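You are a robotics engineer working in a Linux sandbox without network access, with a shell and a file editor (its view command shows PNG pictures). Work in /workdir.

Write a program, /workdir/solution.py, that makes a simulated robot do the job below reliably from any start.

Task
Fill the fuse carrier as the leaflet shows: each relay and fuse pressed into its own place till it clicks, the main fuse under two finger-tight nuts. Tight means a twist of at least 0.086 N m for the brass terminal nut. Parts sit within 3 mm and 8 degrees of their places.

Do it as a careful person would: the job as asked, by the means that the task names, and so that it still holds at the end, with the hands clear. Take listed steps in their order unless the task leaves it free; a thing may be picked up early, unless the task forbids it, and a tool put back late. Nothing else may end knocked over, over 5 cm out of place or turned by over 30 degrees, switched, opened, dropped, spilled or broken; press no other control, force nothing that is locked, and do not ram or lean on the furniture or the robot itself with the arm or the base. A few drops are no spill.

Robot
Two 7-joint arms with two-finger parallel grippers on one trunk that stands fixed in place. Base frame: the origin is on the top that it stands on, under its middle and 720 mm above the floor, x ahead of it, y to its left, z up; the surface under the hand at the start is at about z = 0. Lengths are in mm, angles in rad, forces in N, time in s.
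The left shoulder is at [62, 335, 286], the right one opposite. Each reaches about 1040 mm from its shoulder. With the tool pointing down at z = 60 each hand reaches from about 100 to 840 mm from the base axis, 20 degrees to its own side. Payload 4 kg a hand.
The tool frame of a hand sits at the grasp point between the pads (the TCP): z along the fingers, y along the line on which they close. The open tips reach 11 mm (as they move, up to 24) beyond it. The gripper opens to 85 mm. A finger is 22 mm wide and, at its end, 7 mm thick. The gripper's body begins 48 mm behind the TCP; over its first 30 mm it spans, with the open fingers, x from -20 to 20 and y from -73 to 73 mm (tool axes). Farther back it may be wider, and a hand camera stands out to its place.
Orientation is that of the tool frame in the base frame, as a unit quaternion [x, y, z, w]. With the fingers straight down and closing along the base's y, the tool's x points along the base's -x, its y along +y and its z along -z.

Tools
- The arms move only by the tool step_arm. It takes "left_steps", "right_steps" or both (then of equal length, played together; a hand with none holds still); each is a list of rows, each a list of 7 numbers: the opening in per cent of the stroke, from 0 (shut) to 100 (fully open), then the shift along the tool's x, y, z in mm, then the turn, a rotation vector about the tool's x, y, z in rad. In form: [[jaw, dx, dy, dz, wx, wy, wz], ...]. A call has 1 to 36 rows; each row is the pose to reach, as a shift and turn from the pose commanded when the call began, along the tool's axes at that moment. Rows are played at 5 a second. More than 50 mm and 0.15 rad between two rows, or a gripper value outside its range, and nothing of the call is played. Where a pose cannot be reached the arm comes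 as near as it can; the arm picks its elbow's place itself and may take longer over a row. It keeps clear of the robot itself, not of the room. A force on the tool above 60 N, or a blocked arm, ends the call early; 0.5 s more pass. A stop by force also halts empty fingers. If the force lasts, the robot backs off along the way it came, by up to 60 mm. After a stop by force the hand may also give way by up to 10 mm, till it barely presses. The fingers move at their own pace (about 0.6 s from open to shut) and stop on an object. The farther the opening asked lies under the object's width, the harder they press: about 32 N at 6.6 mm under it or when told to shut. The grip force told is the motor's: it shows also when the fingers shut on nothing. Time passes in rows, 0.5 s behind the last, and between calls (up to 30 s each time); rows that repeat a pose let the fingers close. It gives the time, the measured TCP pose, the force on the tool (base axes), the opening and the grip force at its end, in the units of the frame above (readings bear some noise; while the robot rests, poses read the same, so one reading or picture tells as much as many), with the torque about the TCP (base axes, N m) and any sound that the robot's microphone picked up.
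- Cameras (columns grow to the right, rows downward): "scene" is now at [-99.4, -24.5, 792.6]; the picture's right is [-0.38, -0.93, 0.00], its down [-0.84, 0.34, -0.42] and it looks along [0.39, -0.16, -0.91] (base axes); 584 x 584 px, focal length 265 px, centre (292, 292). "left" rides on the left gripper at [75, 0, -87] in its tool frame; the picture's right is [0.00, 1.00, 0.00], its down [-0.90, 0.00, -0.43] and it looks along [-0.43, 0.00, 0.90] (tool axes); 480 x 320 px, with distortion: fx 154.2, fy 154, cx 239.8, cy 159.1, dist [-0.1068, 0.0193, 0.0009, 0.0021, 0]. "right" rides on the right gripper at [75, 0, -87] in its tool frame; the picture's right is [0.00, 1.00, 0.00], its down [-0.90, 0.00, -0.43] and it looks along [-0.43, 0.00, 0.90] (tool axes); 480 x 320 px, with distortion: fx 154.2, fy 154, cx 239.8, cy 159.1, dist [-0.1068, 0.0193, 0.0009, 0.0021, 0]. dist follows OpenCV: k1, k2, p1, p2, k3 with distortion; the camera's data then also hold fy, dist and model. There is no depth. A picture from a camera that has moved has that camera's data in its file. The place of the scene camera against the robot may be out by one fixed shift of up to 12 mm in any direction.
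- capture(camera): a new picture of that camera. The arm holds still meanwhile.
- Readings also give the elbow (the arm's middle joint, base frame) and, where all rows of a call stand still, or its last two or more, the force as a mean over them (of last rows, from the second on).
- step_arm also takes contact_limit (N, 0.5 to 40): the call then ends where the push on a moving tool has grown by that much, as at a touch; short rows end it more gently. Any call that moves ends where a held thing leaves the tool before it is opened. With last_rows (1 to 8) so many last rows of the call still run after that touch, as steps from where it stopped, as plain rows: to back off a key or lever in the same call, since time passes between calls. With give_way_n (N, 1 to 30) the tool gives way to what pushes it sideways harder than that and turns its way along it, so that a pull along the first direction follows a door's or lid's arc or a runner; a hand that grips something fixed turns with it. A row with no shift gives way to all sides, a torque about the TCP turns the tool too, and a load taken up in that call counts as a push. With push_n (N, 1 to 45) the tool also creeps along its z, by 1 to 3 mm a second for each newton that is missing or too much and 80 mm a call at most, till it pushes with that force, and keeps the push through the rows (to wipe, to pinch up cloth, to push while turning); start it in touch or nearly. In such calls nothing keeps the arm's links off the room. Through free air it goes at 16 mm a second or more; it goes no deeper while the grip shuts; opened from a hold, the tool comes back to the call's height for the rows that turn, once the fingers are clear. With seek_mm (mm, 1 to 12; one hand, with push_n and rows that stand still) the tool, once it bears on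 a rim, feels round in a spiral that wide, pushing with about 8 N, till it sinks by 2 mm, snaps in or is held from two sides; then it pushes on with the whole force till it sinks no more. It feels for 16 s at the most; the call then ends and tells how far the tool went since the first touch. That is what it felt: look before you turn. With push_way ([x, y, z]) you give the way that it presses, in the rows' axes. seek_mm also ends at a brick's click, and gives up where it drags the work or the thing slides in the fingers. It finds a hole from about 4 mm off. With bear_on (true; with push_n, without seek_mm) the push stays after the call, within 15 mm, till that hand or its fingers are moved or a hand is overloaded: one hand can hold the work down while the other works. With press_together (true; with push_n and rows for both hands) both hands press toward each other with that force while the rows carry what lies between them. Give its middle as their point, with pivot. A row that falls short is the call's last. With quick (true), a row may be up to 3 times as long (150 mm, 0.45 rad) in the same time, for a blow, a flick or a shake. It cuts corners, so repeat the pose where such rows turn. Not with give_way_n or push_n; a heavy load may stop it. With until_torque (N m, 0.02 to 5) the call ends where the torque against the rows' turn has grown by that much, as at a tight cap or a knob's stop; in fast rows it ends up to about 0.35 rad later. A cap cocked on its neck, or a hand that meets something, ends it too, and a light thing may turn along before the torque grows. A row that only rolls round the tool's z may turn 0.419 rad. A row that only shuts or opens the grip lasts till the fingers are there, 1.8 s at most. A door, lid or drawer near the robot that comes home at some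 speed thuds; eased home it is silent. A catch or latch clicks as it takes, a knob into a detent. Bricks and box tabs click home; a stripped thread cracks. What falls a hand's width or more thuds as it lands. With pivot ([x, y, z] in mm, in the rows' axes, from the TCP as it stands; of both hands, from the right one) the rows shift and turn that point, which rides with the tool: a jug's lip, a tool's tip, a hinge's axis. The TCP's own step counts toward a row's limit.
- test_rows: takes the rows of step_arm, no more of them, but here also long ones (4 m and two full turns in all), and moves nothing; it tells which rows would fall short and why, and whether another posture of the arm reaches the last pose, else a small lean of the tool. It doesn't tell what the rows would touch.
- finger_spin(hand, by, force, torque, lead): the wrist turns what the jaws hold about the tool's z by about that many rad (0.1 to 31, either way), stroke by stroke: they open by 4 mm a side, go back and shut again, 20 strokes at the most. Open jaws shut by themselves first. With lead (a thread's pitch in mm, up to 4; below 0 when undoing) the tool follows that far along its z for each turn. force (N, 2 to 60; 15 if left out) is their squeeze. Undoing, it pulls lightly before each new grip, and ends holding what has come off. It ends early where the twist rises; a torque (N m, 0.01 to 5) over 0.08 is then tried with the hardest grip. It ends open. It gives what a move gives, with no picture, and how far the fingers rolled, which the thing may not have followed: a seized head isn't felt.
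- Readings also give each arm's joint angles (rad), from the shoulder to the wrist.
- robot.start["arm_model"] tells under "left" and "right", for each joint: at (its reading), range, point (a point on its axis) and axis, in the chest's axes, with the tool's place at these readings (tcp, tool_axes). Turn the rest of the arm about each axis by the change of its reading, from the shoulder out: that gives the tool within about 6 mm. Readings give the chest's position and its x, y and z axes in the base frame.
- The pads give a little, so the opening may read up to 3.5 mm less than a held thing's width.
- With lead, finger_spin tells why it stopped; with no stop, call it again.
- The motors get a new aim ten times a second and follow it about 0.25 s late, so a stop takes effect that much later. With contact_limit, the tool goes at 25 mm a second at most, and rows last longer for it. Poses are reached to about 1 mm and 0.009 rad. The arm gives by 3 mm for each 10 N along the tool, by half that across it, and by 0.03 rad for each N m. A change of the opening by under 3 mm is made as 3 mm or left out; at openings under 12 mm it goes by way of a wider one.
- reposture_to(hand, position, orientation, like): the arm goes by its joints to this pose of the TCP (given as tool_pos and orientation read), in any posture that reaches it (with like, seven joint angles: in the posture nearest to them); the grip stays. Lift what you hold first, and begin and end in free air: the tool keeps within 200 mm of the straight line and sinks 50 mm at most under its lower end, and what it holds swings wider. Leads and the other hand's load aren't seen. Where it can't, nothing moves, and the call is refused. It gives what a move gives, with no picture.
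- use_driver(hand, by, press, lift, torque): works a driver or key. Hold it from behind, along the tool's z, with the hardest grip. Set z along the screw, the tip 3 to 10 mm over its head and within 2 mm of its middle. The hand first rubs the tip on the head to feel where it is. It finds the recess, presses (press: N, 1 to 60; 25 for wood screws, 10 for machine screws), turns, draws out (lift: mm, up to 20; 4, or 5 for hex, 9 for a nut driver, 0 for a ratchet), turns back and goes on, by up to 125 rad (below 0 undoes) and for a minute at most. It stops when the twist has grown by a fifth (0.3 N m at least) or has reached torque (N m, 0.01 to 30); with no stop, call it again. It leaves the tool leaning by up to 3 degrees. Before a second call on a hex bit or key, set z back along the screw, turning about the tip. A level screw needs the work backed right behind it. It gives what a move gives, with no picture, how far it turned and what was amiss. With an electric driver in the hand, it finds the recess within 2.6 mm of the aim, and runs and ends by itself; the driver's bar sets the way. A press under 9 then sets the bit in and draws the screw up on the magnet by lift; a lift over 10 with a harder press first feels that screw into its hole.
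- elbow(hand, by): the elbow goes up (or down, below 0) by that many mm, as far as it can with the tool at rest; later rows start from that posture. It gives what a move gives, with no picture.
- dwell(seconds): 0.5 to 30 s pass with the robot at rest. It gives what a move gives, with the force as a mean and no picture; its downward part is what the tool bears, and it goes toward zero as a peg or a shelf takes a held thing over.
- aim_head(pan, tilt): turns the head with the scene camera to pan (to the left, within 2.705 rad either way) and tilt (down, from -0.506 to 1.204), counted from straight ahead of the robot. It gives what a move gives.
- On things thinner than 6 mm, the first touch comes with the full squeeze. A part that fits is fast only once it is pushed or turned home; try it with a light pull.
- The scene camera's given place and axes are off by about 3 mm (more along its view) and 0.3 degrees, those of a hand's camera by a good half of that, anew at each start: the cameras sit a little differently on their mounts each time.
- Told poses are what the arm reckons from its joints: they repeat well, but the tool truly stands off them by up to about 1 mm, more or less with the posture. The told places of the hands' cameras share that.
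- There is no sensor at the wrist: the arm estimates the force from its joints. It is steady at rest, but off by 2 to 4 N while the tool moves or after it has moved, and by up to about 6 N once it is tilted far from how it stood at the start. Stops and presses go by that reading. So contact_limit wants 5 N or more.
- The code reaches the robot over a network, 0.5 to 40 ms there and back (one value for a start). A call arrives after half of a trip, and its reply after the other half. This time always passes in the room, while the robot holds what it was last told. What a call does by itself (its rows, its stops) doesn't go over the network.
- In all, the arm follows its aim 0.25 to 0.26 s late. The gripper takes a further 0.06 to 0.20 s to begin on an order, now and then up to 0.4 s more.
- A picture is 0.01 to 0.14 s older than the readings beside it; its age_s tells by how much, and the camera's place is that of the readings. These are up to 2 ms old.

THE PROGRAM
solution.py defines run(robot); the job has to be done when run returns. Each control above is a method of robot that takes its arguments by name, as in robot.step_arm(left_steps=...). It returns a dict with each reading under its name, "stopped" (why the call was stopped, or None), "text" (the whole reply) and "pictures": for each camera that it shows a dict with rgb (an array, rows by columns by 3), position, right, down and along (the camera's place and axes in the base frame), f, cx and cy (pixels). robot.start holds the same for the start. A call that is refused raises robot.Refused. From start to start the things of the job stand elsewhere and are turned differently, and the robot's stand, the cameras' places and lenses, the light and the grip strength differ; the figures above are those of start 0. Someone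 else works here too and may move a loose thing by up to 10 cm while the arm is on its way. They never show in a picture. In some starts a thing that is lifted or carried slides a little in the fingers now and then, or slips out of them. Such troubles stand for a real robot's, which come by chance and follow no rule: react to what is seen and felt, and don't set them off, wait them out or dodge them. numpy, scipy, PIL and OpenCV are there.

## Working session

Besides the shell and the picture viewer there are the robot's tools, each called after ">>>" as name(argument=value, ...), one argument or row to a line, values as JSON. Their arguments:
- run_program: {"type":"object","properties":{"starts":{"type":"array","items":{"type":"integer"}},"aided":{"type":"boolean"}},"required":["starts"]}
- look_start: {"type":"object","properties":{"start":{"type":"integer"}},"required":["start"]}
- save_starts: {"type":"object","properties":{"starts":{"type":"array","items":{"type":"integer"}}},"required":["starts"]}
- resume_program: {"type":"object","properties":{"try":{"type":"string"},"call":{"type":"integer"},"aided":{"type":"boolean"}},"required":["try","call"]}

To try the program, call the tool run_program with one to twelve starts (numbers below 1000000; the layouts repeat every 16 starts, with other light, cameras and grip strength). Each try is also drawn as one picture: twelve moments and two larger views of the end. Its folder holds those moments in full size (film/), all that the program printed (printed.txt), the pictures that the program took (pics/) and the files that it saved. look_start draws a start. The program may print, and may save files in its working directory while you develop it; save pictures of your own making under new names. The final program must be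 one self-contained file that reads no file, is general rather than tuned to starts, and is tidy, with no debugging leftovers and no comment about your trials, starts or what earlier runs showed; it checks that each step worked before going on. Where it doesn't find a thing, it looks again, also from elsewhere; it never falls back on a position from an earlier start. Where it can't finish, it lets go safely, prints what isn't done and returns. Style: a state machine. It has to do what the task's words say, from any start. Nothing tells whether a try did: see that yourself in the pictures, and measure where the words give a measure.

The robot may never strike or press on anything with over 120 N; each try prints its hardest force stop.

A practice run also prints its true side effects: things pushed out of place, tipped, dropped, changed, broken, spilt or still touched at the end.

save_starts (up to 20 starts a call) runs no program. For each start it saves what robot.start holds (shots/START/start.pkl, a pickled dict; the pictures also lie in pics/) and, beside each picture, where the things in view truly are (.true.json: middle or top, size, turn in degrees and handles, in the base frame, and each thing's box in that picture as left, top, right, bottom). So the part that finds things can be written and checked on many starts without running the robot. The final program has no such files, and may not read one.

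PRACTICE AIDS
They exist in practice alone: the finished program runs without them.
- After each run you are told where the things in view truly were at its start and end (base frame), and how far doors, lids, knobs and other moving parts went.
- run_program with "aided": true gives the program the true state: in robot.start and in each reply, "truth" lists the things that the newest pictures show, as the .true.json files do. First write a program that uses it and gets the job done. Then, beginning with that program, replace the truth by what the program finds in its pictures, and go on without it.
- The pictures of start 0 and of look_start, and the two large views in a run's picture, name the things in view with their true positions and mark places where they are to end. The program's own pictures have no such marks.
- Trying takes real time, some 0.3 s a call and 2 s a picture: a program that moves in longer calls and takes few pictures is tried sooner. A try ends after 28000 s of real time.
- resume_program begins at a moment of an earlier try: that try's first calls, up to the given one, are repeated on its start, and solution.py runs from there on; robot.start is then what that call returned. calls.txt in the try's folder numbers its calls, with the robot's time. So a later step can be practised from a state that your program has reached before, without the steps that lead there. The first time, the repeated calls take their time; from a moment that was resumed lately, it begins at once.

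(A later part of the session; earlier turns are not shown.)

```bash
cd /workdir && cat src/40_parts.py
```

```text
# ---------------------------------------------------------------- finding the parts

# Colours as shares of red, green and blue, after the picture is balanced on the bench's top.
SHARES = {"red": (0.68, 0.17, 0.15), "orange": (0.595, 0.305, 0.1), "brass": (0.485, 0.375, 0.14),
          "yellow": (0.495, 0.41, 0.095), "green": (0.195, 0.555, 0.25), "blue": (0.14, 0.28, 0.58),
          "pink": (0.425, 0.262, 0.313)}
PLAIN = ("black", "grey")


def hue_and_strength(shares):
    """Polar coordinates of colours about a point between grey and the top's green."""
    shares = np.asarray(shares, np.float32)
    red, green, blue = np.moveaxis(shares - np.float32((0.322, 0.354, 0.324)), -1, 0)
    a, b = (2 * red - green - blue) / math.sqrt(6), (green - blue) / math.sqrt(2)
    return np.arctan2(b, a), np.hypot(a, b)


class Tints:
    """What each pixel of a view says for and against the parts' materials."""

    def __init__(self, view, top_light):
        tone = view.rgb / top_light
        soft = blurred(tone, 0.6) + 0.03
        shares = soft / soft.sum(axis=2, keepdims=True)
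        self.hue, self.strength = hue_and_strength(shares)
        green = np.log(blurred(tone, 0.7) + 0.005) @ np.float32((-0.5, 1, -0.5)) / -math.log(TOP_TONE[0])
        light = tone.mean(axis=2)
        weight = (np.abs(green - 1.05) < 0.55) & (self.strength < 0.09) & (light > 0.4) & (view.bare > 0)

        def nearby(values, usual):
            sums = [blurred(cv2.resize(image, None, fx=0.25, fy=0.25, interpolation=cv2.INTER_AREA), 4)
                    for image in (values * weight, weight.astype(np.float32))]
            return cv2.resize((sums[0] + 0.01 * usual) / (sums[1] + 0.01), light.shape[::-1])

        self.light = light / nearby(light, TOP_TONE.mean())
        self.whiteness = tone.min(axis=2)
        self.vivid = ramp(self.strength * (1 + 0.4 * ramp(self.light, 1.3, 1.9)), 0.06, 0.12)     # glare pales a colour
        green = green / nearby(green, 1.0)
        self.glaring_green = ramp(green * np.minimum(self.light, 1.6), 1.5, 2.0) * ramp(green, 1.0, 1.3)
        self.top = (ramp(green - 0.35 * ramp(self.light, 0.95, 0.3), 0.27, 0.75) * ramp(self.light, 0.05, 0.13)
                    * ramp(self.light, 1.7, 1.3) * ramp(self.strength, 0.17, 0.1) * (1 - self.glaring_green))
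        self.free, self.bare = view.free.astype(np.float32), (view.bare | view.rack_top).astype(np.float32)
        wooden = self.hue[(view.rack > 0) & (np.abs(self.hue - 0.46) < 0.15) & (self.strength > 0.1)]
        wooden = ramp(np.abs(self.hue - (np.median(wooden) if len(wooden) > 200 else 0.46)), 0.12, 0.06)
        self.wood = view.rack * np.where(view.rack_top, wooden * ramp(self.strength, 0.36, 0.3),
                                         np.maximum(wooden, ramp(self.strength, 0.22, 0.16)))
        root = blurred(np.sqrt(tone + 0.02), 0.5)
        self.slopes = [cv2.Sobel(root, -1, *way, ksize=1) / 2 for way in ((1, 0), (0, 1))]
        self.cache = {}

    def own(self, colour):
        """How surely each pixel has a colour."""
        if colour in PLAIN:
            return (1 - self.top) * (1 - self.vivid) * self.bare
        off = np.abs(wrap(self.hue - hue_and_strength(SHARES[colour])[0]))
        own = ramp(off, 0.36, 0.2) * self.vivid
        if colour == "green":
            own = np.maximum(own * ramp(self.strength, 0.1, 0.17), ramp(off, 0.6, 0.4) * self.glaring_green)
        if colour in ("orange", "brass", "yellow"):
            own *= 1 - self.wood
        if colour == "blue":
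            own *= np.maximum(self.bare, ramp(self.strength, 0.17, 0.22))
        return own * self.free

    def evidence(self, colour):
        """Two channels from -1 to 1: for a body of a colour, and for metal or white."""
        if colour not in self.cache:
            own, pale = self.own(colour), (1 - self.top) * (1 - self.vivid)
            other = 0.3 * self.free * (self.vivid if colour in PLAIN else 1)
            against = self.top * self.free * ramp(self.light, 0.2, 0.45)     # a dark face may mirror the top
            if colour == "brass":
                own = np.maximum(own, 0.8 * pale * ramp(self.light, 1.2, 1.6) * self.bare)
            body = own - (1 - own) * np.maximum(against, other)
            metal = 0.7 * (pale * self.bare - np.maximum(against, self.vivid * self.free) * (1 - pale))
            self.cache[colour] = np.dstack([body, metal]).astype(np.float32)
        return self.cache[colour]


PAINTS = {"body": (255, 0), "print": (255, 0), "metal": (0, 255), "cap": (0, 255), "hole": (0, 0)}


@functools.lru_cache(maxsize=None)
def paint_list(kind):
    solids = kind.solids + kind.marks
    corners = [solid.corners() for solid in solids]
    return solids, np.vstack(corners), np.cumsum([0] + [len(c) for c in corners])


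def paint(view, kind, frame):
    """How a part would show: its cover of the pixels by body and by metal, and where that patch begins."""
    solids, corners, ends = paint_list(kind)
    pixels = view.project(apply(frame, corners))
    low = np.floor(pixels.min(axis=0)).astype(int) - 1
    width, height = np.minimum(np.ceil(pixels.max(axis=0)).astype(int) + 2 - low, 200)
    fine = np.round(((pixels - low + 0.5) * 4 - 0.5) * 4).astype(np.int32)
    canvas = np.zeros((4 * height, 4 * width, 2), np.uint8)
    eye = (view.eye - frame[:3, 3]) @ frame[:3, :3]

    def layer(i):
        """The body lies at 0; what sticks out of a face is before or behind it as that face is seen or not."""
        centre = solids[i].frame[:3, 3]
        if i == 0:
            return 0
        axis = np.abs((centre - solids[0].frame[:3, 3]) / (solids[0].half + solids[0].radius)).argmax()
        outward = np.sign(centre[axis] - solids[0].frame[axis, 3])
        before = outward * (eye[axis] - solids[0].frame[axis, 3]) > solids[0].half[axis] + solids[0].radius * (axis < 2)
        return i if before else i - len(solids)

    for i in sorted(range(len(solids)), key=layer):
        cv2.fillConvexPoly(canvas, cv2.convexHull(fine[ends[i]:ends[i + 1]]), PAINTS[solids[i].material], shift=2)
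    return cv2.resize(canvas, (width, height), interpolation=cv2.INTER_AREA).astype(np.float32) / 255, low


def patch(image, low, shape):
    """A piece of an image, with zeros beyond its border."""
    out = np.zeros(tuple(shape[:2]) + image.shape[2:], np.float32)
    x0, y0 = np.maximum(low, 0)
    x1, y1 = np.minimum(low + shape[1::-1], image.shape[1::-1])
    if x1 > x0 and y1 > y0:
        out[y0 - low[1]:y1 - low[1], x0 - low[0]:x1 - low[0]] = image[y0:y1, x0:x1]
    return out


def support(views, kind, colour, frame):
    """The evidence for a part in a frame, and the most that the views could give, both in pixels."""
    total = most = 0.0
    for view in views:
        cover, low = paint(view, kind, frame)
        total += float((cover * patch(view.tints.evidence(colour), low, cover.shape)).sum())
        most += float((cover[..., 0] * patch(view.tints.free, low, cover.shape)).sum()
                      + 0.4 * (cover[..., 1] * patch(view.tints.bare, low, cover.shape)).sum())
    return total, most


@functools.lru_cache(maxsize=None)
def edge_list(kind):
    """Points on a part's edges, with the edges' directions and the normals of the faces that meet there."""
    rows = []
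    for solid in kind.solids + kind.marks:
        centre, half = solid.frame[:3, 3], solid.half
        if solid.radius:
            for out, side in itertools.product(spins(np.arange(18) * math.pi / 9, 2)[:, 0], (Z, -Z)):
                inward = -1 if solid.material == "hole" else 1
                rows.append((centre + solid.radius * out + half * side, np.cross(Z, out), inward * out, side))
            continue
        for axis, one, two in itertools.product(range(3), (1, -1), (1, -1)):
            along, a, b = np.roll(np.eye(3), -axis, axis=0) * [[1], [one], [two]]
            count = int(half[axis] / (1.3 if half.min() > 2 else 2.2))
            rows += [(centre + half * (a + b + along * (2 * k + 1 - count) / count), along, a, b) for k in range(count)]
    return np.array(rows).transpose(1, 0, 2)


def edge_gauge(views, kind, frame):
    """A function that tells, for frames near a given one, how sharply the views show a part's edges (0 to 1)."""
    points, ways, ones, twos = edge_list(kind)
    body, probes = Bulk(kind.solids), []
    for view in views:
        sight = apply(inverse(frame), view.eye) - points
        sight /= np.linalg.norm(sight, axis=1, keepdims=True)
        seen = np.maximum((sight * ones).sum(axis=1), (sight * twos).sum(axis=1)) > 0.03
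        seen &= (body.distance(points + np.array([1, 3, 6, 10, 15, 22])[:, None, None] * sight) > 0).all(axis=0)
        seen &= view.shows(apply(frame, points))
        run = view.project(apply(frame, points + ways)) - view.project(apply(frame, points))
        if seen.any():
            probes.append((view, points[seen], (run / (np.linalg.norm(run, axis=1, keepdims=True) + 0.05))[seen]))

    def sharpness(trial):
        values = []
        for view, local, run in probes:
            across, down = (view.sample(slope, apply(trial, local)[None], cv2.INTER_CUBIC)[0] for slope in view.tints.slopes)
            step = np.linalg.norm(across * run[:, 1:] - down * run[:, :1], axis=1)
            values.append(step / (step + 0.12))
        return float(np.concatenate(values).mean()) if values else 0.0

    return sharpness


@functools.lru_cache(maxsize=None)
def relay_print():
    """The stripe and the "12 V" on a relay's top at a pixel to the millimetre; rows go with x, columns with y."""
    canvas = np.zeros((280, 260), np.uint8)
    for stroke in ([(206, 184), (189, 194), (189, 134)], [(91, 194), (65, 134), (39, 194)],
                   [(163, 182), (153, 193), (136, 193), (129, 176), (162, 136), (125, 136)]):
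        cv2.polylines(canvas, [np.array(stroke)], False, 255, 13)
    cv2.rectangle(canvas, (16, 24), (242, 73), 255, -1)
    image = blurred(cv2.resize(canvas, (26, 28), interpolation=cv2.INTER_AREA).astype(np.float32), 0.8)
    return image - blurred(image, 3)


def read_relay(view, top, play=7):
    """How well a face shows a relay's print. A print that lies aside from its place, within some play, counts less."""
    points = level_grid(top, np.arange(-13.5 - play, 14 + play), np.arange(-12.5 - play, 13 + play))
    seen = view.shows(points)
    if seen[play:-play, play:-play].mean() <= 0.65:
        return 0.0
    white = view.sample(view.tints.whiteness, points)
    white = np.log(blurred(np.where(seen, white, np.median(white[seen])), 0.6) + 0.02)
    white -= blurred(white, 3)
    white /= np.sqrt(blurred(white ** 2, 3) + 0.0004)
    stripe, text = (cv2.matchTemplate(white[a:b + 2 * play, 1:-1], relay_print()[a:b, 1:-1], cv2.TM_CCOEFF_NORMED)
                    for a, b in ((1, 10), (12, 23)))
    match = np.minimum(cv2.dilate(stripe, np.ones((3, 3))), text)
    aside = np.maximum(np.hypot(*np.mgrid[-play:play + 1, -play:play + 1]) - 1, 0)
    return (np.minimum((match - 0.42) / 0.28, 1) - 0.08 * aside).max()


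def read_main_fuse(view, top):
    """How well a face shows white figures on the main fuse's red, be it in shadow or in glare."""
    points = level_grid(top, np.arange(-9, 10), np.arange(-6, 7))
    seen = view.shows(points)
    if seen.mean() <= 0.65:
        return 0.0
    ground, ink = np.percentile(view.sample(view.tints.whiteness, points)[seen], (15, 85))
    return max((ink / (ground + 0.03) - 1.9) / 0.5, (ink - ground - 0.45) / 0.25)


READERS = {RELAY: read_relay, MAIN: read_main_fuse}


def print_match(views, kind, frame):
    """The views' votes for the print on a part's top, each 0.2 at the most; a bare face votes against it."""
    top, votes = frame @ pose(Z * (kind.high[2] + 0.5)), 0.0
    for view in views if kind in READERS else ():
        sight = ramp(unit(view.eye - top[:3, 3]) @ top[:3, 2] / view.scale(top[:3, 3]), 0.2, 0.55)
        if sight > 0:
            votes += 0.2 * sight * np.clip(READERS[kind](view, top), -0.6, 1)
    return votes


def gauge(views, thing, frame):
    """A function that rates frames near a given one by a part's edges and colours."""
    sharpness, size = edge_gauge(views, thing.kind, frame), max(support(views, *thing.sort, thing.frame)[1], 1)
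    return lambda trial: sharpness(trial) + 0.25 * support(views, *thing.sort, trial)[0] / size


def turns_of(thing):
    """The frames in which a part's body takes up about the same room as now; the present one comes first."""
    core, size = pose((thing.kind.low + thing.kind.high) / 2), thing.kind.high - thing.kind.low
    rotations = sorted(Rotation.create_group("O").as_matrix().round(), key=np.trace, reverse=True)
    return [thing.frame @ core @ pose(rotation=rotation) @ inverse(core) for rotation in rotations
            if np.abs(np.abs(rotation) @ size - size).max() < 2.5]


def best_turn(views, thing, frames):
    """Of frames that fit a part's body alike, the one that pins, cap and print bear out; in doubt the first.

    A face counts as bare only if it shows no print in any turn.
    """
    votes = np.array([print_match(views, thing.kind, frame) for frame in frames])
    ups = np.array([frame[:3, 2] for frame in frames])
    alike = ups @ ups.T > 0.9
    rates = np.maximum(votes, np.minimum(np.where(alike, votes, -1).max(axis=1), 0)) + 0.02 * alike[0]
    rates[0] += 0.02
    return frames[np.argmax(rates + [gauge(views, thing, frame)(frame) for frame in frames])]


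def resting_frames(kind, ground):
    """The turns in which a part may lie on a level top, each with its height and the index of that way to lie."""
    for index, up in enumerate(kind.rests):
        rotation = turn_onto(up, Z)
        height = -(kind.corners @ up).min()
        if ground == RACK_HEIGHT and kind is BLADE and up[2] > 0:
            height = kind.seat
        half_turn = abs(up[2]) > 0.5 or kind is MAIN
        yaws = [0] if kind is NUT and half_turn else np.arange(12 if half_turn else 24) * math.pi / 12
        for yaw in yaws:
            yield index, pose(Z * (ground + height), turn(Z * yaw) @ rotation)


def ground_under(view, pixel, room):
    """Where the ray of a pixel meets the top that it shows."""
    for frame, half in room.tops():
        point = view.hit(pixel, frame[2, 3] + 6)
        if (np.abs(apply(inverse(frame), point)[:2]) < half - 3).all():
            return frame[2, 3]
    return 0.0


def guesses(view, pixel, ground, sort):
    """The best frame of a sort of part near a pixel for each way that it may lie, with its evidence."""
    kind, colour = sort
    evidence, best = view.tints.evidence(colour), {}
    for index, frame in resting_frames(kind, ground):
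        core = apply(frame, (kind.low + kind.high) / 2)
        centre = view.hit(pixel, core[2])
        frame = moved(frame, centre - core)
        cover, low = paint(view, kind, frame)
        play = math.ceil(7 / view.scale(centre))
        field = patch(evidence, low - play, np.add(cover.shape[:2], 2 * play))
        match = cv2.matchTemplate(field, cover, cv2.TM_CCORR)
        if match.max() > best.get(index, (0,))[0]:
            shift = np.array(np.unravel_index(match.argmax(), match.shape)[::-1]) - play
            best[index] = (match.max(), moved(frame, view.hit(pixel + shift, core[2]) - centre))
    return [(value * (0.9 if index else 1), index, frame) for index, (value, frame) in best.items()]


def settled(views, sort, frame):
    """Refines the frame of a part that lies flat, by its colours."""
    def frame_at(v):
        return twisted(moved(frame, (v[0], v[1], 0)), Z * v[2])

    return frame_at(climb(lambda v: support(views, *sort, frame_at(v))[0], np.zeros(3), (1.5, 1.5, 0.1), 2)[0])


def sharpen(views, thing, props):
    """Refines a lying part's frame by its edges and rates it. Near one of the props it may lean or lie higher."""
    kind, frame = thing.kind, thing.frame
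    if kind in READERS:
        alike = [other for other in turns_of(thing) if kind is MAIN or (other[2, 2] > 0.7) == (frame[2, 2] > 0.7)]
        frame = best_turn(views, thing, alike)
    ground, rating = apply(frame, kind.corners)[:, 2].min(), gauge(views, thing, frame)
    ray = thing.middle - np.mean([view.eye for view in views], axis=0)

    def frame_at(v):
        x, y, yaw, lift, *lean = np.pad(v, (0, 6 - len(v)))
        trial = twisted(twisted(moved(frame, (x, y, 0)), Z * yaw), (*lean, 0))
        return moved(trial, ray / ray[2] * (ground + abs(lift) - apply(trial, kind.corners)[:, 2].min()))

    def score(v):
        stray = 0.005 * abs(v[3]) + 0.04 * math.hypot(*v[4:]) if len(v) > 3 else 0
        return rating(frame_at(v)) - stray

    best = climb(score, np.zeros(3), (0.8, 0.8, 0.06), 3)[0]
    if props.distance(apply(frame, kind.corners)).min() < 4:
        leans = itertools.product((0, 0.25, -0.25, 0.5, -0.5), repeat=2)
        starts = [(*best, 0, *lean) for lean in leans] + [(*best, lift, 0, 0) for lift in (6, 12, 18)]
        best = max((climb(score, start, (0.8, 0.8, 0.06, 1.5, 0.1, 0.1), 3) for start in
                    sorted(starts, key=score)[-2:]), key=lambda result: result[1])[0]
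    thing.frame = frame_at(best)
    return score(best) + print_match(views, kind, thing.frame)


def colours_of(view, blob):
    """The colours that a blob of pixels may have, each with a weight."""
    tints = view.tints
    strength = tints.strength[blob]
    if np.median(tints.vivid[blob]) < 0.5:
        return dict(zip(PLAIN, (0.6, 1) if np.median(tints.light[blob]) > 0.85 else (1, 0.6)))
    sound = strength >= np.percentile(strength, 60)
    hue = np.angle((strength * np.exp(1j * tints.hue[blob]))[sound].sum())
    return {colour: 1 - (wrap(hue - hue_and_strength(shares)[0]) / 0.55) ** 2 for colour, shares in SHARES.items()}


def identify(views, blob, room):
    """The parts and ways to lie that a blob of the first view may show, the best first."""
    view = views[0]
    depth = cv2.distanceTransform(blob.astype(np.uint8), cv2.DIST_L2, 3)
    pixel = np.array(ndimage.center_of_mass(np.maximum(depth - 0.6 * depth.max(), 0))[::-1])
    weights, ground = colours_of(view, blob), ground_under(view, pixel, room)
    sorts = [sort for sort in room.wanted() if weights.get(sort[1], 0) > 0.5]
    ranked = sorted(((value * weights[sort[1]], index, sort, frame) for sort in sorts
                     for value, index, frame in guesses(view, pixel, ground, sort)), key=lambda guess: -guess[0])
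    things = []
    for rough, index, sort, frame in ranked[:3 + len(views)]:
        if rough > 0.65 * ranked[0][0]:
            frame = settled(views, sort, frame)
            total, most = support(views, *sort, frame)
            things.append(Thing(*sort, frame, total / max(most, 1)))
            things[-1].weight = total * weights[sort[1]] * (0.9 if index else 1)
    things.sort(key=lambda thing: -thing.weight)
    for thing in things:
        thing.others, thing.blur = sorts, view.scale(thing.middle)
    return things if things and things[0].merit > 0.4 else []


def blobs_in(view, room):
    """Masks of the patches that may be loose parts, the most vivid colours first, each with its place."""
    tints = view.tints
    clear = 1 - view.cover(room.fitted_solids() + placed(STUDS, room.carrier) + placed([SHEET], room.leaflet), 2.5)
    for colours, least in ((("green",), 70), (("blue",), 70), (("red", "pink"), 70), (("yellow", "brass"), 60),
                           (("orange",), 70), (("black",), 380)):
        mask = (np.max([tints.own(colour) for colour in colours], axis=0) > 0.5) & (clear > 0)
        mask = cv2.morphologyEx(mask.astype(np.uint8), cv2.MORPH_CLOSE, np.ones((3, 3), np.uint8))
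        count, labels, stats, centres = cv2.connectedComponentsWithStats(mask)
        for i in np.nonzero(stats[1:, 4] > 8)[0] + 1:
            place = view.hit(centres[i], 6)
            if room.on_bench(place, 0) and least < stats[i, 4] * view.scale(place) ** 2 < 9000:
                yield labels == i, place


def sees_well(view, places, mask=None):
    """Which places on the bench a view shows from above, near enough and with their surroundings."""
    around = np.asarray(places)[..., None, :] + [(14, 0, 0), (-14, 0, 0), (0, 14, 0), (0, -14, 0)]
    return (view.slant(places) < 0.9) & (view.scale(places) < 2.9) & view.shows(around, mask).all(axis=-1)


def take_stock(view, room):
    """Brings the list of loose parts up to date with a view."""
    taken = np.zeros_like(view.free)
    for thing in list(room.loose):
        total, most = support([view], *thing.sort, thing.frame)
        if sees_well(view, thing.middle, view.bare) and (total < 0.2 * most or view.scale(thing.middle) < 0.7 * thing.blur):
            room.loose.remove(thing)
        else:
            taken |= view.cover(thing.solids(), 4)
    for blob, place in blobs_in(view, room):
        for _ in range(2):
            rest = blob & (taken == 0)
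            if rest.sum() < 0.35 * blob.sum() or not sees_well(view, place):
                break
            found = identify([view], rest, room)
            if not found or any(apart(found[0].frame, other.frame)[0] < 8 for other in room.loose):
                break
            room.loose.append(found[0])
            taken |= view.cover(found[0].solids(), 4)


def rivals_of(thing):
    """Copies of a part that its colours hardly tell from it: a relay turned by a little, a nut upside down."""
    rivals = [copy.copy(thing) for _ in range({RELAY: 2, NUT: 1}.get(thing.kind, 0))]
    for rival, angle in zip(rivals, (0.52, -0.52)):
        if thing.kind is RELAY:
            rival.frame = pose(thing.top, turn(Z * angle)) @ moved(thing.frame, -thing.top)
        else:
            rival.frame, rival.weight = thing.frame @ pose(rotation=DOWN), thing.weight * 0.935
    return rivals


def examine(views, thing, room):
    """What two near views show at the place of a loose part, or None."""
    for view, second in (views, views[::-1]):
        others = view.cover([solid for other in room.loose if other is not thing for solid in other.solids()], 0)
        near = view.cover([disc(*thing.middle[:2], 22, thing.middle[2] - 8, thing.middle[2] + 14)], 0) > others
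        blobs = [blob & (others == 0) for blob, _ in blobs_in(view, room) if (blob & near).sum() > 0.25 * blob.sum()]
        for blob in sorted(blobs, key=lambda blob: -(view.tints.own(thing.colour) * blob * near).sum())[:2]:
            found = identify([view, second], blob, room)
            if found:
                props, most = Bulk(room.solids(but=thing)[1:]), found[0].weight
                found = [one for one in found if one.weight > 0.7 * most]
                found += rivals_of(found[0])
                best = max(found, key=lambda one: sharpen(views, one, props) + 0.6 * one.weight / most)
                if best.kind is RELAY:
                    sharpen(views, best, props)
                return best
    return None


def judge_shade(views, thing):
    """The views' votes on whether a lying relay is grey or black. Glare and shadow, which mislead, keep a vote small."""
    points = level_grid(pose(thing.top), *[np.arange(-8, 9, 2)] * 2)
    lights = [np.percentile(view.sample(view.tints.light, points), 30) for view in views if view.shows(points).all()]
    return float((np.clip((np.array(lights) - 1.04) / 0.38, -1, 1) ** 3).sum())


def judge_print(view, thing):
    """A weightier vote on a held relay: its white print stands out far more from black than from grey, in any light."""
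    if print_match([view], RELAY, thing.frame) < 0.1:
        return 0.0
    points = level_grid(thing.frame @ pose(Z * RELAY.high[2]), *[np.arange(-12, 13)] * 2)
    ground, ink = np.percentile(view.sample(view.tints.whiteness, points)[view.shows(points)], (30, 95))
    return 12.0 * (int(ink < 3.3 * ground) - int(ink > 4.2 * ground))


def held_frame(views, thing, tool, gap):
    """Where a held part sits. It is taken to be where it was, unless the views clearly show otherwise.

    It may lie another way round, or have slid and swung between the pads. One view only tells a print's turn.
    """
    size = thing.kind.high - thing.kind.low
    turns = [frame for frame in turns_of(thing) if abs(np.abs(tool[:3, 1] @ frame[:3, :3]) @ size - gap) < 1]
    telling = (*READERS, CARTRIDGE, BLADE) if len(views) > 1 else READERS
    frame = best_turn(views, thing, turns) if turns and thing.kind in telling else thing.frame
    if len(views) == 1:
        return frame
    rating, pivot = gauge(views, thing, frame), apply(tool, Z * (tip_reach(gap) - 5))

    def frame_at(v):
        swing = turn(tool[:3, 1] * v[0] / 25)
        return pose(pivot + swing @ (frame[:3, 3] - pivot) + tool[:3, ::2] @ v[1:], swing @ frame[:3, :3])

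    def score(v):
        return rating(frame_at(v)) + print_match(views, thing.kind, frame_at(v)) - 0.003 * np.linalg.norm(v)

    starts = sorted(itertools.product((0, -5, 5, -10, 10), *[(0, -2.5, 2.5, -5, 5)] * 2), key=score)[-3:]
    best, top = max((climb(score, start, np.ones(3), 3) for start in starts), key=lambda result: result[1])
    unmoved = max(map(score, itertools.product((0, -1.2, 1.2), repeat=3)))
    return frame_at(best) if top > unmoved + 0.03 else frame
```

```bash
cd /workdir && grep -n -i "truth" src/*.py | head; cat dev/build.py; cat dev/ed.py; python3 dev/build.py && awk 'length>120{print FILENAME":"FNR": "length}' src/*.py | wc -l; cat src/10_base.py src/15_shapes.py
```

```text
# usage: build.py [dev [ONLY=...] [TIME_LIMIT=...]]
import glob,sys,re
s=''.join(open(f).read() for f in sorted(glob.glob('/workdir/src/*.py')))
if len(sys.argv)>1:
    job=open('/workdir/src/60_job.py').read()
    states=sorted(set(re.findall(r'self\.(\w+)\b(?!\()',job))&set(re.findall(r'    def (\w+)\(self\):',job))-{'holder'})
    s+='\nONLY=None; TIME_LIMIT=4000; STATES=%r\n'%' '.join(states)+'\n'.join(sys.argv[2:])+'\n'+open('/workdir/dev/patch.py').read()
open('/workdir/solution.py','w').write(s); compile(s,'solution.py','exec'); print(len(s.split('\n')),'lines')
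def sub(f,a,b):
    f='/workdir/src/'+[x for x in __import__('os').listdir('/workdir/src') if x.startswith(f)][0] if '/' not in f else f
    s=open(f).read(); assert s.count(a)==1,(f,s.count(a),a[:80]); open(f,'w').write(s.replace(a,b))
def between(f,a,b,new):
    """replaces from the start of a up to the start of b"""
    f='/workdir/src/'+[x for x in __import__('os').listdir('/workdir/src') if x.startswith(f)][0] if '/' not in f else f
    s=open(f).read(); assert s.count(a)==1,(f,s.count(a),a); i=s.index(a); j=s.index(b,i+1) if b else len(s); open(f,'w').write(s[:i]+new+s[j:])
2677 lines
21
"""Fills the fuse carrier as its leaflet shows.

Lengths are in mm, angles in rad, forces in N; poses are 4 x 4 matrices in the base frame.
"""
import copy
import functools
import itertools
import math
import re

import cv2
import numpy as np
from scipy import ndimage
from scipy.optimize import least_squares
from scipy.spatial.transform import Rotation

HANDS = ("left", "right")
X, Y, Z = np.eye(3)
DOWN = np.diag([-1.0, 1.0, -1.0])


class Trouble(Exception):
    """A step didn't work out; the message says how that showed."""


class Refusal(Trouble):
    """The robot turned a call down and nothing moved."""


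# ---------------------------------------------------------------- poses

def unit(v):
    v = np.asarray(v, float)
    return v / np.linalg.norm(v)


def turn(vector):
    return cv2.Rodrigues(np.array(vector, float))[0]


def turn_of(rotation):
    return Rotation.from_matrix(rotation).as_rotvec()


def turn_onto(a, b):
    """The least rotation that takes direction a to direction b."""
    axis = np.cross(a, b)
    if np.linalg.norm(axis) < 1e-9:
        axis = np.cross(a, np.eye(3)[np.abs(a).argmin()])
    return turn(unit(axis) * math.acos(np.clip(np.dot(unit(a), unit(b)), -1, 1)))


def pose(position=(0, 0, 0), rotation=np.eye(3)):
    matrix = np.eye(4)
    matrix[:3, :3], matrix[:3, 3] = rotation, position
    return matrix


def inverse(matrix):
    return pose(-matrix[:3, :3].T @ matrix[:3, 3], matrix[:3, :3].T)


def moved(matrix, shift):
    return pose(matrix[:3, 3] + shift, matrix[:3, :3])


def backed(tool, distance):
    """A tool pose drawn back along its fingers."""
    return moved(tool, -distance * tool[:3, 2])


def rolled_by(matrix, angle):
    """A pose turned about its own z."""
    return matrix @ pose(rotation=spins(angle, 2))


def twisted(matrix, vector):
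    """A pose turned about its own origin by a rotation vector in the outer axes."""
    return pose(matrix[:3, 3], turn(vector) @ matrix[:3, :3])


def apply(matrix, points):
    return np.asarray(points, float) @ matrix[:3, :3].T + matrix[:3, 3]


def apart(a, b):
    """Distance and angle between two poses."""
    cosine = (np.trace(a[:3, :3].T @ b[:3, :3]) - 1) / 2
    return np.linalg.norm(a[:3, 3] - b[:3, 3]), math.acos(min(1.0, max(-1.0, cosine)))


def between(a, b, share):
    step = turn(share * turn_of(a[:3, :3].T @ b[:3, :3]))
    return pose(a[:3, 3] + share * (b[:3, 3] - a[:3, 3]), a[:3, :3] @ step)


def wrap(angle):
    return (angle + math.pi) % (2 * math.pi) - math.pi


def spins(angles, axis):
    """Stack of rotations about the y (1) or z (2) axis."""
    c, s = np.cos(angles), np.sin(angles)
    out = np.zeros(np.shape(angles) + (3, 3))
    i, j = (axis + 1) % 3, (axis + 2) % 3
    out[..., axis, axis] = 1
    out[..., i, i] = out[..., j, j] = c
    out[..., j, i], out[..., i, j] = s, -s
    return out


# ---------------------------------------------------------------- shapes

class Solid:
    """A box, or with a radius a cylinder about its frame's z."""

    def __init__(self, frame, half, radius=0.0, material=None):
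        self.frame, self.half, self.radius, self.material = frame, np.array(half, float), radius, material

    def placed(self, frame):
        return Solid(frame @ self.frame, self.half, self.radius, self.material)

    def corners(self, margin=0.0):
        if self.radius:
            angles = np.arange(12) * math.pi / 6
            ring = (self.radius + margin) * np.c_[np.cos(angles), np.sin(angles)]
        else:
            ring = (self.half[:2] + margin) * [(-1, -1), (1, -1), (1, 1), (-1, 1)]
        height = self.half[2] + margin
        return apply(self.frame, np.c_[np.vstack([ring, ring]), np.repeat([-height, height], len(ring))])


def block(x, y, half_x, half_y, low, high, material=None):
    return Solid(pose((x, y, (low + high) / 2)), (half_x, half_y, (high - low) / 2), 0, material)


def disc(x, y, radius, low, high, material=None):
    return Solid(pose((x, y, (low + high) / 2)), (0, 0, (high - low) / 2), radius, material)


def rod(start, end, radius):
    span = np.subtract(end, start)
    return Solid(pose(start + span / 2, turn_onto(Z, span)), (0, 0, np.linalg.norm(span) / 2), radius)


def placed(solids, frame):
    return [solid.placed(frame) for solid in solids]


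class Bulk:
    """Many solids, for distance queries."""

    def __init__(self, solids):
        self.solids = solids
        frames = np.array([solid.frame for solid in solids]).reshape(-1, 4, 4)
        self.axes = frames[:, :3, :3].transpose(1, 2, 0).astype(np.float32)
        self.origins = np.einsum("bi,bij->jb", frames[:, :3, 3], frames[:, :3, :3]).astype(np.float32)
        self.halves = np.array([solid.half for solid in solids], np.float32).reshape(-1, 3).T
        self.radii = np.array([solid.radius for solid in solids], np.float32)

    def distances(self, points, which=slice(None)):
        """A table of the distances from points to solids."""
        points, axes = np.reshape(points, (-1, 3)).astype(np.float32), self.axes[:, :, which]
        local = (points @ axes.reshape(3, -1)).reshape(len(points), 3, axes.shape[2])
        out = np.maximum(np.abs(local - self.origins[:, which]) - self.halves[:, which], 0) ** 2
        return np.sqrt(np.maximum(np.sqrt(out[:, 0] + out[:, 1]) - self.radii[which], 0) ** 2 + out[:, 2])

    def distance(self, points):
        """Each point's distance from the nearest solid; zero inside one."""
        return self.distances(points).min(axis=1, initial=1e4).reshape(np.shape(points)[:-1])

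    def near(self, point, reach):
        return Bulk([solid for solid, far in zip(self.solids, self.distances(point)[0]) if far < reach])


class Kind:
    """A sort of part. Its frame sits in the middle of its outer box, turned as in the carrier."""

    def __init__(self, name, solids, marks, rests, seat, entry, symmetry):
        self.name, self.solids = name, solids
        self.marks = marks          # flat patches on it: holes and print
        self.rests = rests          # the directions that may point up when it lies; the likeliest comes first
        self.seat = seat            # height of its middle over the carrier's top when it is home
        self.entry = entry          # how far it sinks from the rim of its place
        self.symmetry = symmetry    # how many turns about z fit the place
        self.corners = np.vstack([solid.corners() for solid in solids])
        core = np.vstack([solid.corners() for solid in solids if solid.material != "metal"])
        self.low, self.high = core.min(axis=0), core.max(axis=0)


MAIN = Kind("main fuse",
            [block(0, 0, 12.7, 9.5, -6.5, 6.5, "body")]
            + [block(x, 0, 10.8, 8, -3.3, -1.8, "metal") for x in (-23.5, 23.5)],
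            [disc(x, 0, 4.6, -3.3, -1.8, "hole") for x in (-25.4, 25.4)], (Z, Y), 8.6, 16.2, 2)
NUT = Kind("nut", [disc(0, 0, 7.1, -3.5, 5.5, "body"), disc(0, 0, 8.5, -5.5, -3.5, "body")],
           [disc(0, 0, 3.8, z - 0.01, z + 0.01, "hole") for z in (-5.5, 5.5)], (Z, X), 12.6, 5.5, 4)
RELAY = Kind("relay",
             [block(0, 0, 14, 14, -7.5, 18.5, "body"), block(8, 0, 0.4, 3.15, -18.5, -7.5, "metal")]
             + [block(x, y, 3.15, 0.4, -18.5, -7.5, "metal") for x, y in ((0, 8.4), (0, -8.4), (-8.4, 0))],
             [block(-8.8, 0, 2.5, 11.3, 18.49, 18.51, "print")], (-Y, X, Z, -Z), 7.5, 11.0, 1)
CARTRIDGE = Kind("cartridge fuse", [block(0, 0, 6, 7, -13.5, 11.3, "body"), block(0, 0, 6, 7, 11.3, 13.5, "cap")],
                 [], (X, Y, Z, -Z), -1.0, 14.5, 2)
BLADE = Kind("blade fuse",
             [block(0, 0, 14.6, 4.5, -4.5, 17.1, "body")]
             + [block(x, 0, 4, 0.4, -17.1, -4.5, "metal") for x in (-8, 8)], [], (-Y, X, Z, -Z), 4.5, 12.6, 2)

# The leaflet's steps in their order: kind, colour and place (x ahead, y to the left) on the carrier.
LEAFLET = (
    [(MAIN, "red", 0, -107.5), (NUT, "brass", -25.4, -107.5), (NUT, "brass", 25.4, -107.5)]
    + [(RELAY, colour, 40, 76 - 45 * i) for i, colour in enumerate(("black", "grey", "black", "blue"))]
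    + [(CARTRIDGE, colour, 45 - 45 * i, 119) for i, colour in enumerate(("pink", "green", "yellow"))]
    + [(BLADE, colour, -35, 81 - 23 * i)
       for i, colour in enumerate(("green", "yellow", "red", "orange", "yellow", "blue", "green"))])

# The carrier's frame lies in the middle of its top. Openings are x, y and their half sizes.
CARRIER_HEIGHT = 42.0
OPENINGS = np.array(
    [(x, y, 7, 8) for kind, _, x, y in LEAFLET if kind is CARTRIDGE]
    + [(x + dx, y + dy, hx, hy) for kind, _, x, y in LEAFLET if kind is RELAY
       for dx, dy, hx, hy in ((0, 8.4, 4.4, 1.7), (0, -8.4, 4.4, 1.7), (8, 0, 1.7, 4.4), (-8.4, 0, 4.4, 1.7))]
    + [(x + dx, y, 5.3, 1.7) for kind, _, x, y in LEAFLET if kind is BLADE for dx in (-8, 8)])
HOUSING = block(0, 0, 68.5, 135, -36, 0)
STUDS = [disc(x, y, radius, 0, high) for kind, _, x, y in LEAFLET if kind is NUT
         for radius, high in ((9, 5), (4, 21.5))]
CABLE = np.array([(64, 50, -12), (88, 44, -14), (108, 22, -20), (118, 0, -24), (120, -42, -24)], float)
CARRIER = ([HOUSING, block(0, 0, 71.5, 157, -42, -36)]
           + [disc(x, y, 6, -36, -31) for x in (-58, 58) for y in (-147, 147)]
           + [rod(a - 3 * unit(b - a), b + 3 * unit(b - a), 9) for a, b in zip(CABLE, CABLE[1:])])

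# The rack's frame lies in the middle of its top, the leaflet's in the middle of its foot.
RACK = block(0, 0, 56.5, 83, -18, 0)
RACK_HEIGHT = 18.0
SHEET_SLOPE = pose(rotation=turn(-0.94 * Y))
SHEET = block(160, 0, 172, 224, -6, 6).placed(SHEET_SLOPE)
LEAFLET_STAND = [SHEET, block(120, 0, 75, 224, 0, 60), block(160, 0, 35, 224, 60, 170)]

# The robot's own post and mast, in the base frame.
POST = [disc(0, 0, 49, 0, 80), block(-16, 0, 95, 24, 76, 106), rod((-30, 0, 100), (-140, 0, 740), 40),
        block(-150, 0, 70, 100, 740, 850)]

CAMERA_MOUNT = pose((75, 0, -87.2), Rotation.from_matrix(
    np.array([Y, (-0.9026, 0, -0.4305), (-0.4305, 0, 0.9026)]).T).as_matrix())
FULL_GAP = 85.0
PAD_HALF = 11.0


def tip_reach(gap):
    """How far the finger tips stand beyond the TCP at an opening."""
    return math.sqrt(57.5 ** 2 - (gap / 2 - 5.7) ** 2) - 33


@functools.lru_cache(maxsize=None)
def hand_solids(gap):
    """The gripper and its camera in the tool frame; the fingers come first."""
    tip, half = tip_reach(gap), gap / 2
    finger = [(11, half, half + 7.5, tip - 5, tip), (11, half, half + 12.5, tip - 31, tip - 5),
              (14, half, half + 22, tip - 38, tip - 31), (20, half, half + 35, tip - 48, tip - 38),
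              (20, min(half, 10), min(half + 50, 66 + 0.11 * gap), -48, tip - 48)]
    return ([block(0, side * (inner + outer) / 2, x, (outer - inner) / 2, low, high)
             for x, inner, outer, low, high in finger for side in (-1, 1)]
            + [block(0, 0, 20, 66 + 0.1 * gap, -85, -48), block(0, 0, 22, 45, -100, -85), block(0, 0, 41, 45, -145, -100),
               block(-41, 0, 14, 19, -119, -81), block(55, 0, 15, 8, -125, -100), block(86, 0, 18, 14, -114, -80)])


@functools.lru_cache(maxsize=None)
def hand_bulk(gap):
    return Bulk(hand_solids(gap))


@functools.lru_cache(maxsize=None)
def hand_skin(gap):
    """Points on the hand's skin, closest on the fingers, with the extra room that each of them wants.

    They are sorted into cells, for which the middles and reaches are given as well.
    """
    points = []
    for solid in hand_solids(gap):
        step = 3.7 if solid.frame[2, 3] > tip_reach(gap) - 31 else 11
        axes = [np.linspace(-half, half, math.ceil(2 * half / step) + 1) for half in solid.half]
        grid = np.stack(np.meshgrid(*axes), axis=-1).reshape(-1, 3)
        points.append(apply(solid.frame, grid[(np.abs(grid) == solid.half).any(axis=1)]))
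    points = np.vstack(points)
    extra = np.clip(0.15 * (tip_reach(gap) - points[:, 2] - 35), 0, 12)
    size = np.where(extra > 0, 50, 13)[:, None]
    middles, cell = np.unique((np.floor(points / size) + 0.5) * size, axis=0, return_inverse=True)
    cell = cell.ravel()
    reaches = ndimage.maximum(np.linalg.norm(points - middles[cell], axis=1) + extra, cell, range(len(middles)))
    return points, extra, cell, middles, reaches


def hand_clearance(tool, gap, bulk, enough=3.5):
    """How much room the hand has in a pose, up to what is enough."""
    points, extra, cell, middles, reaches = hand_skin(round(gap))
    close = bulk.distances(apply(tool, middles)) < reaches[:, None] + enough
    rows = close.any(axis=1)[cell]
    if not rows.any():
        return enough
    return min(enough, (bulk.distances(apply(tool, points[rows]), close.any(axis=0)).min(axis=1) - extra[rows]).min())
```

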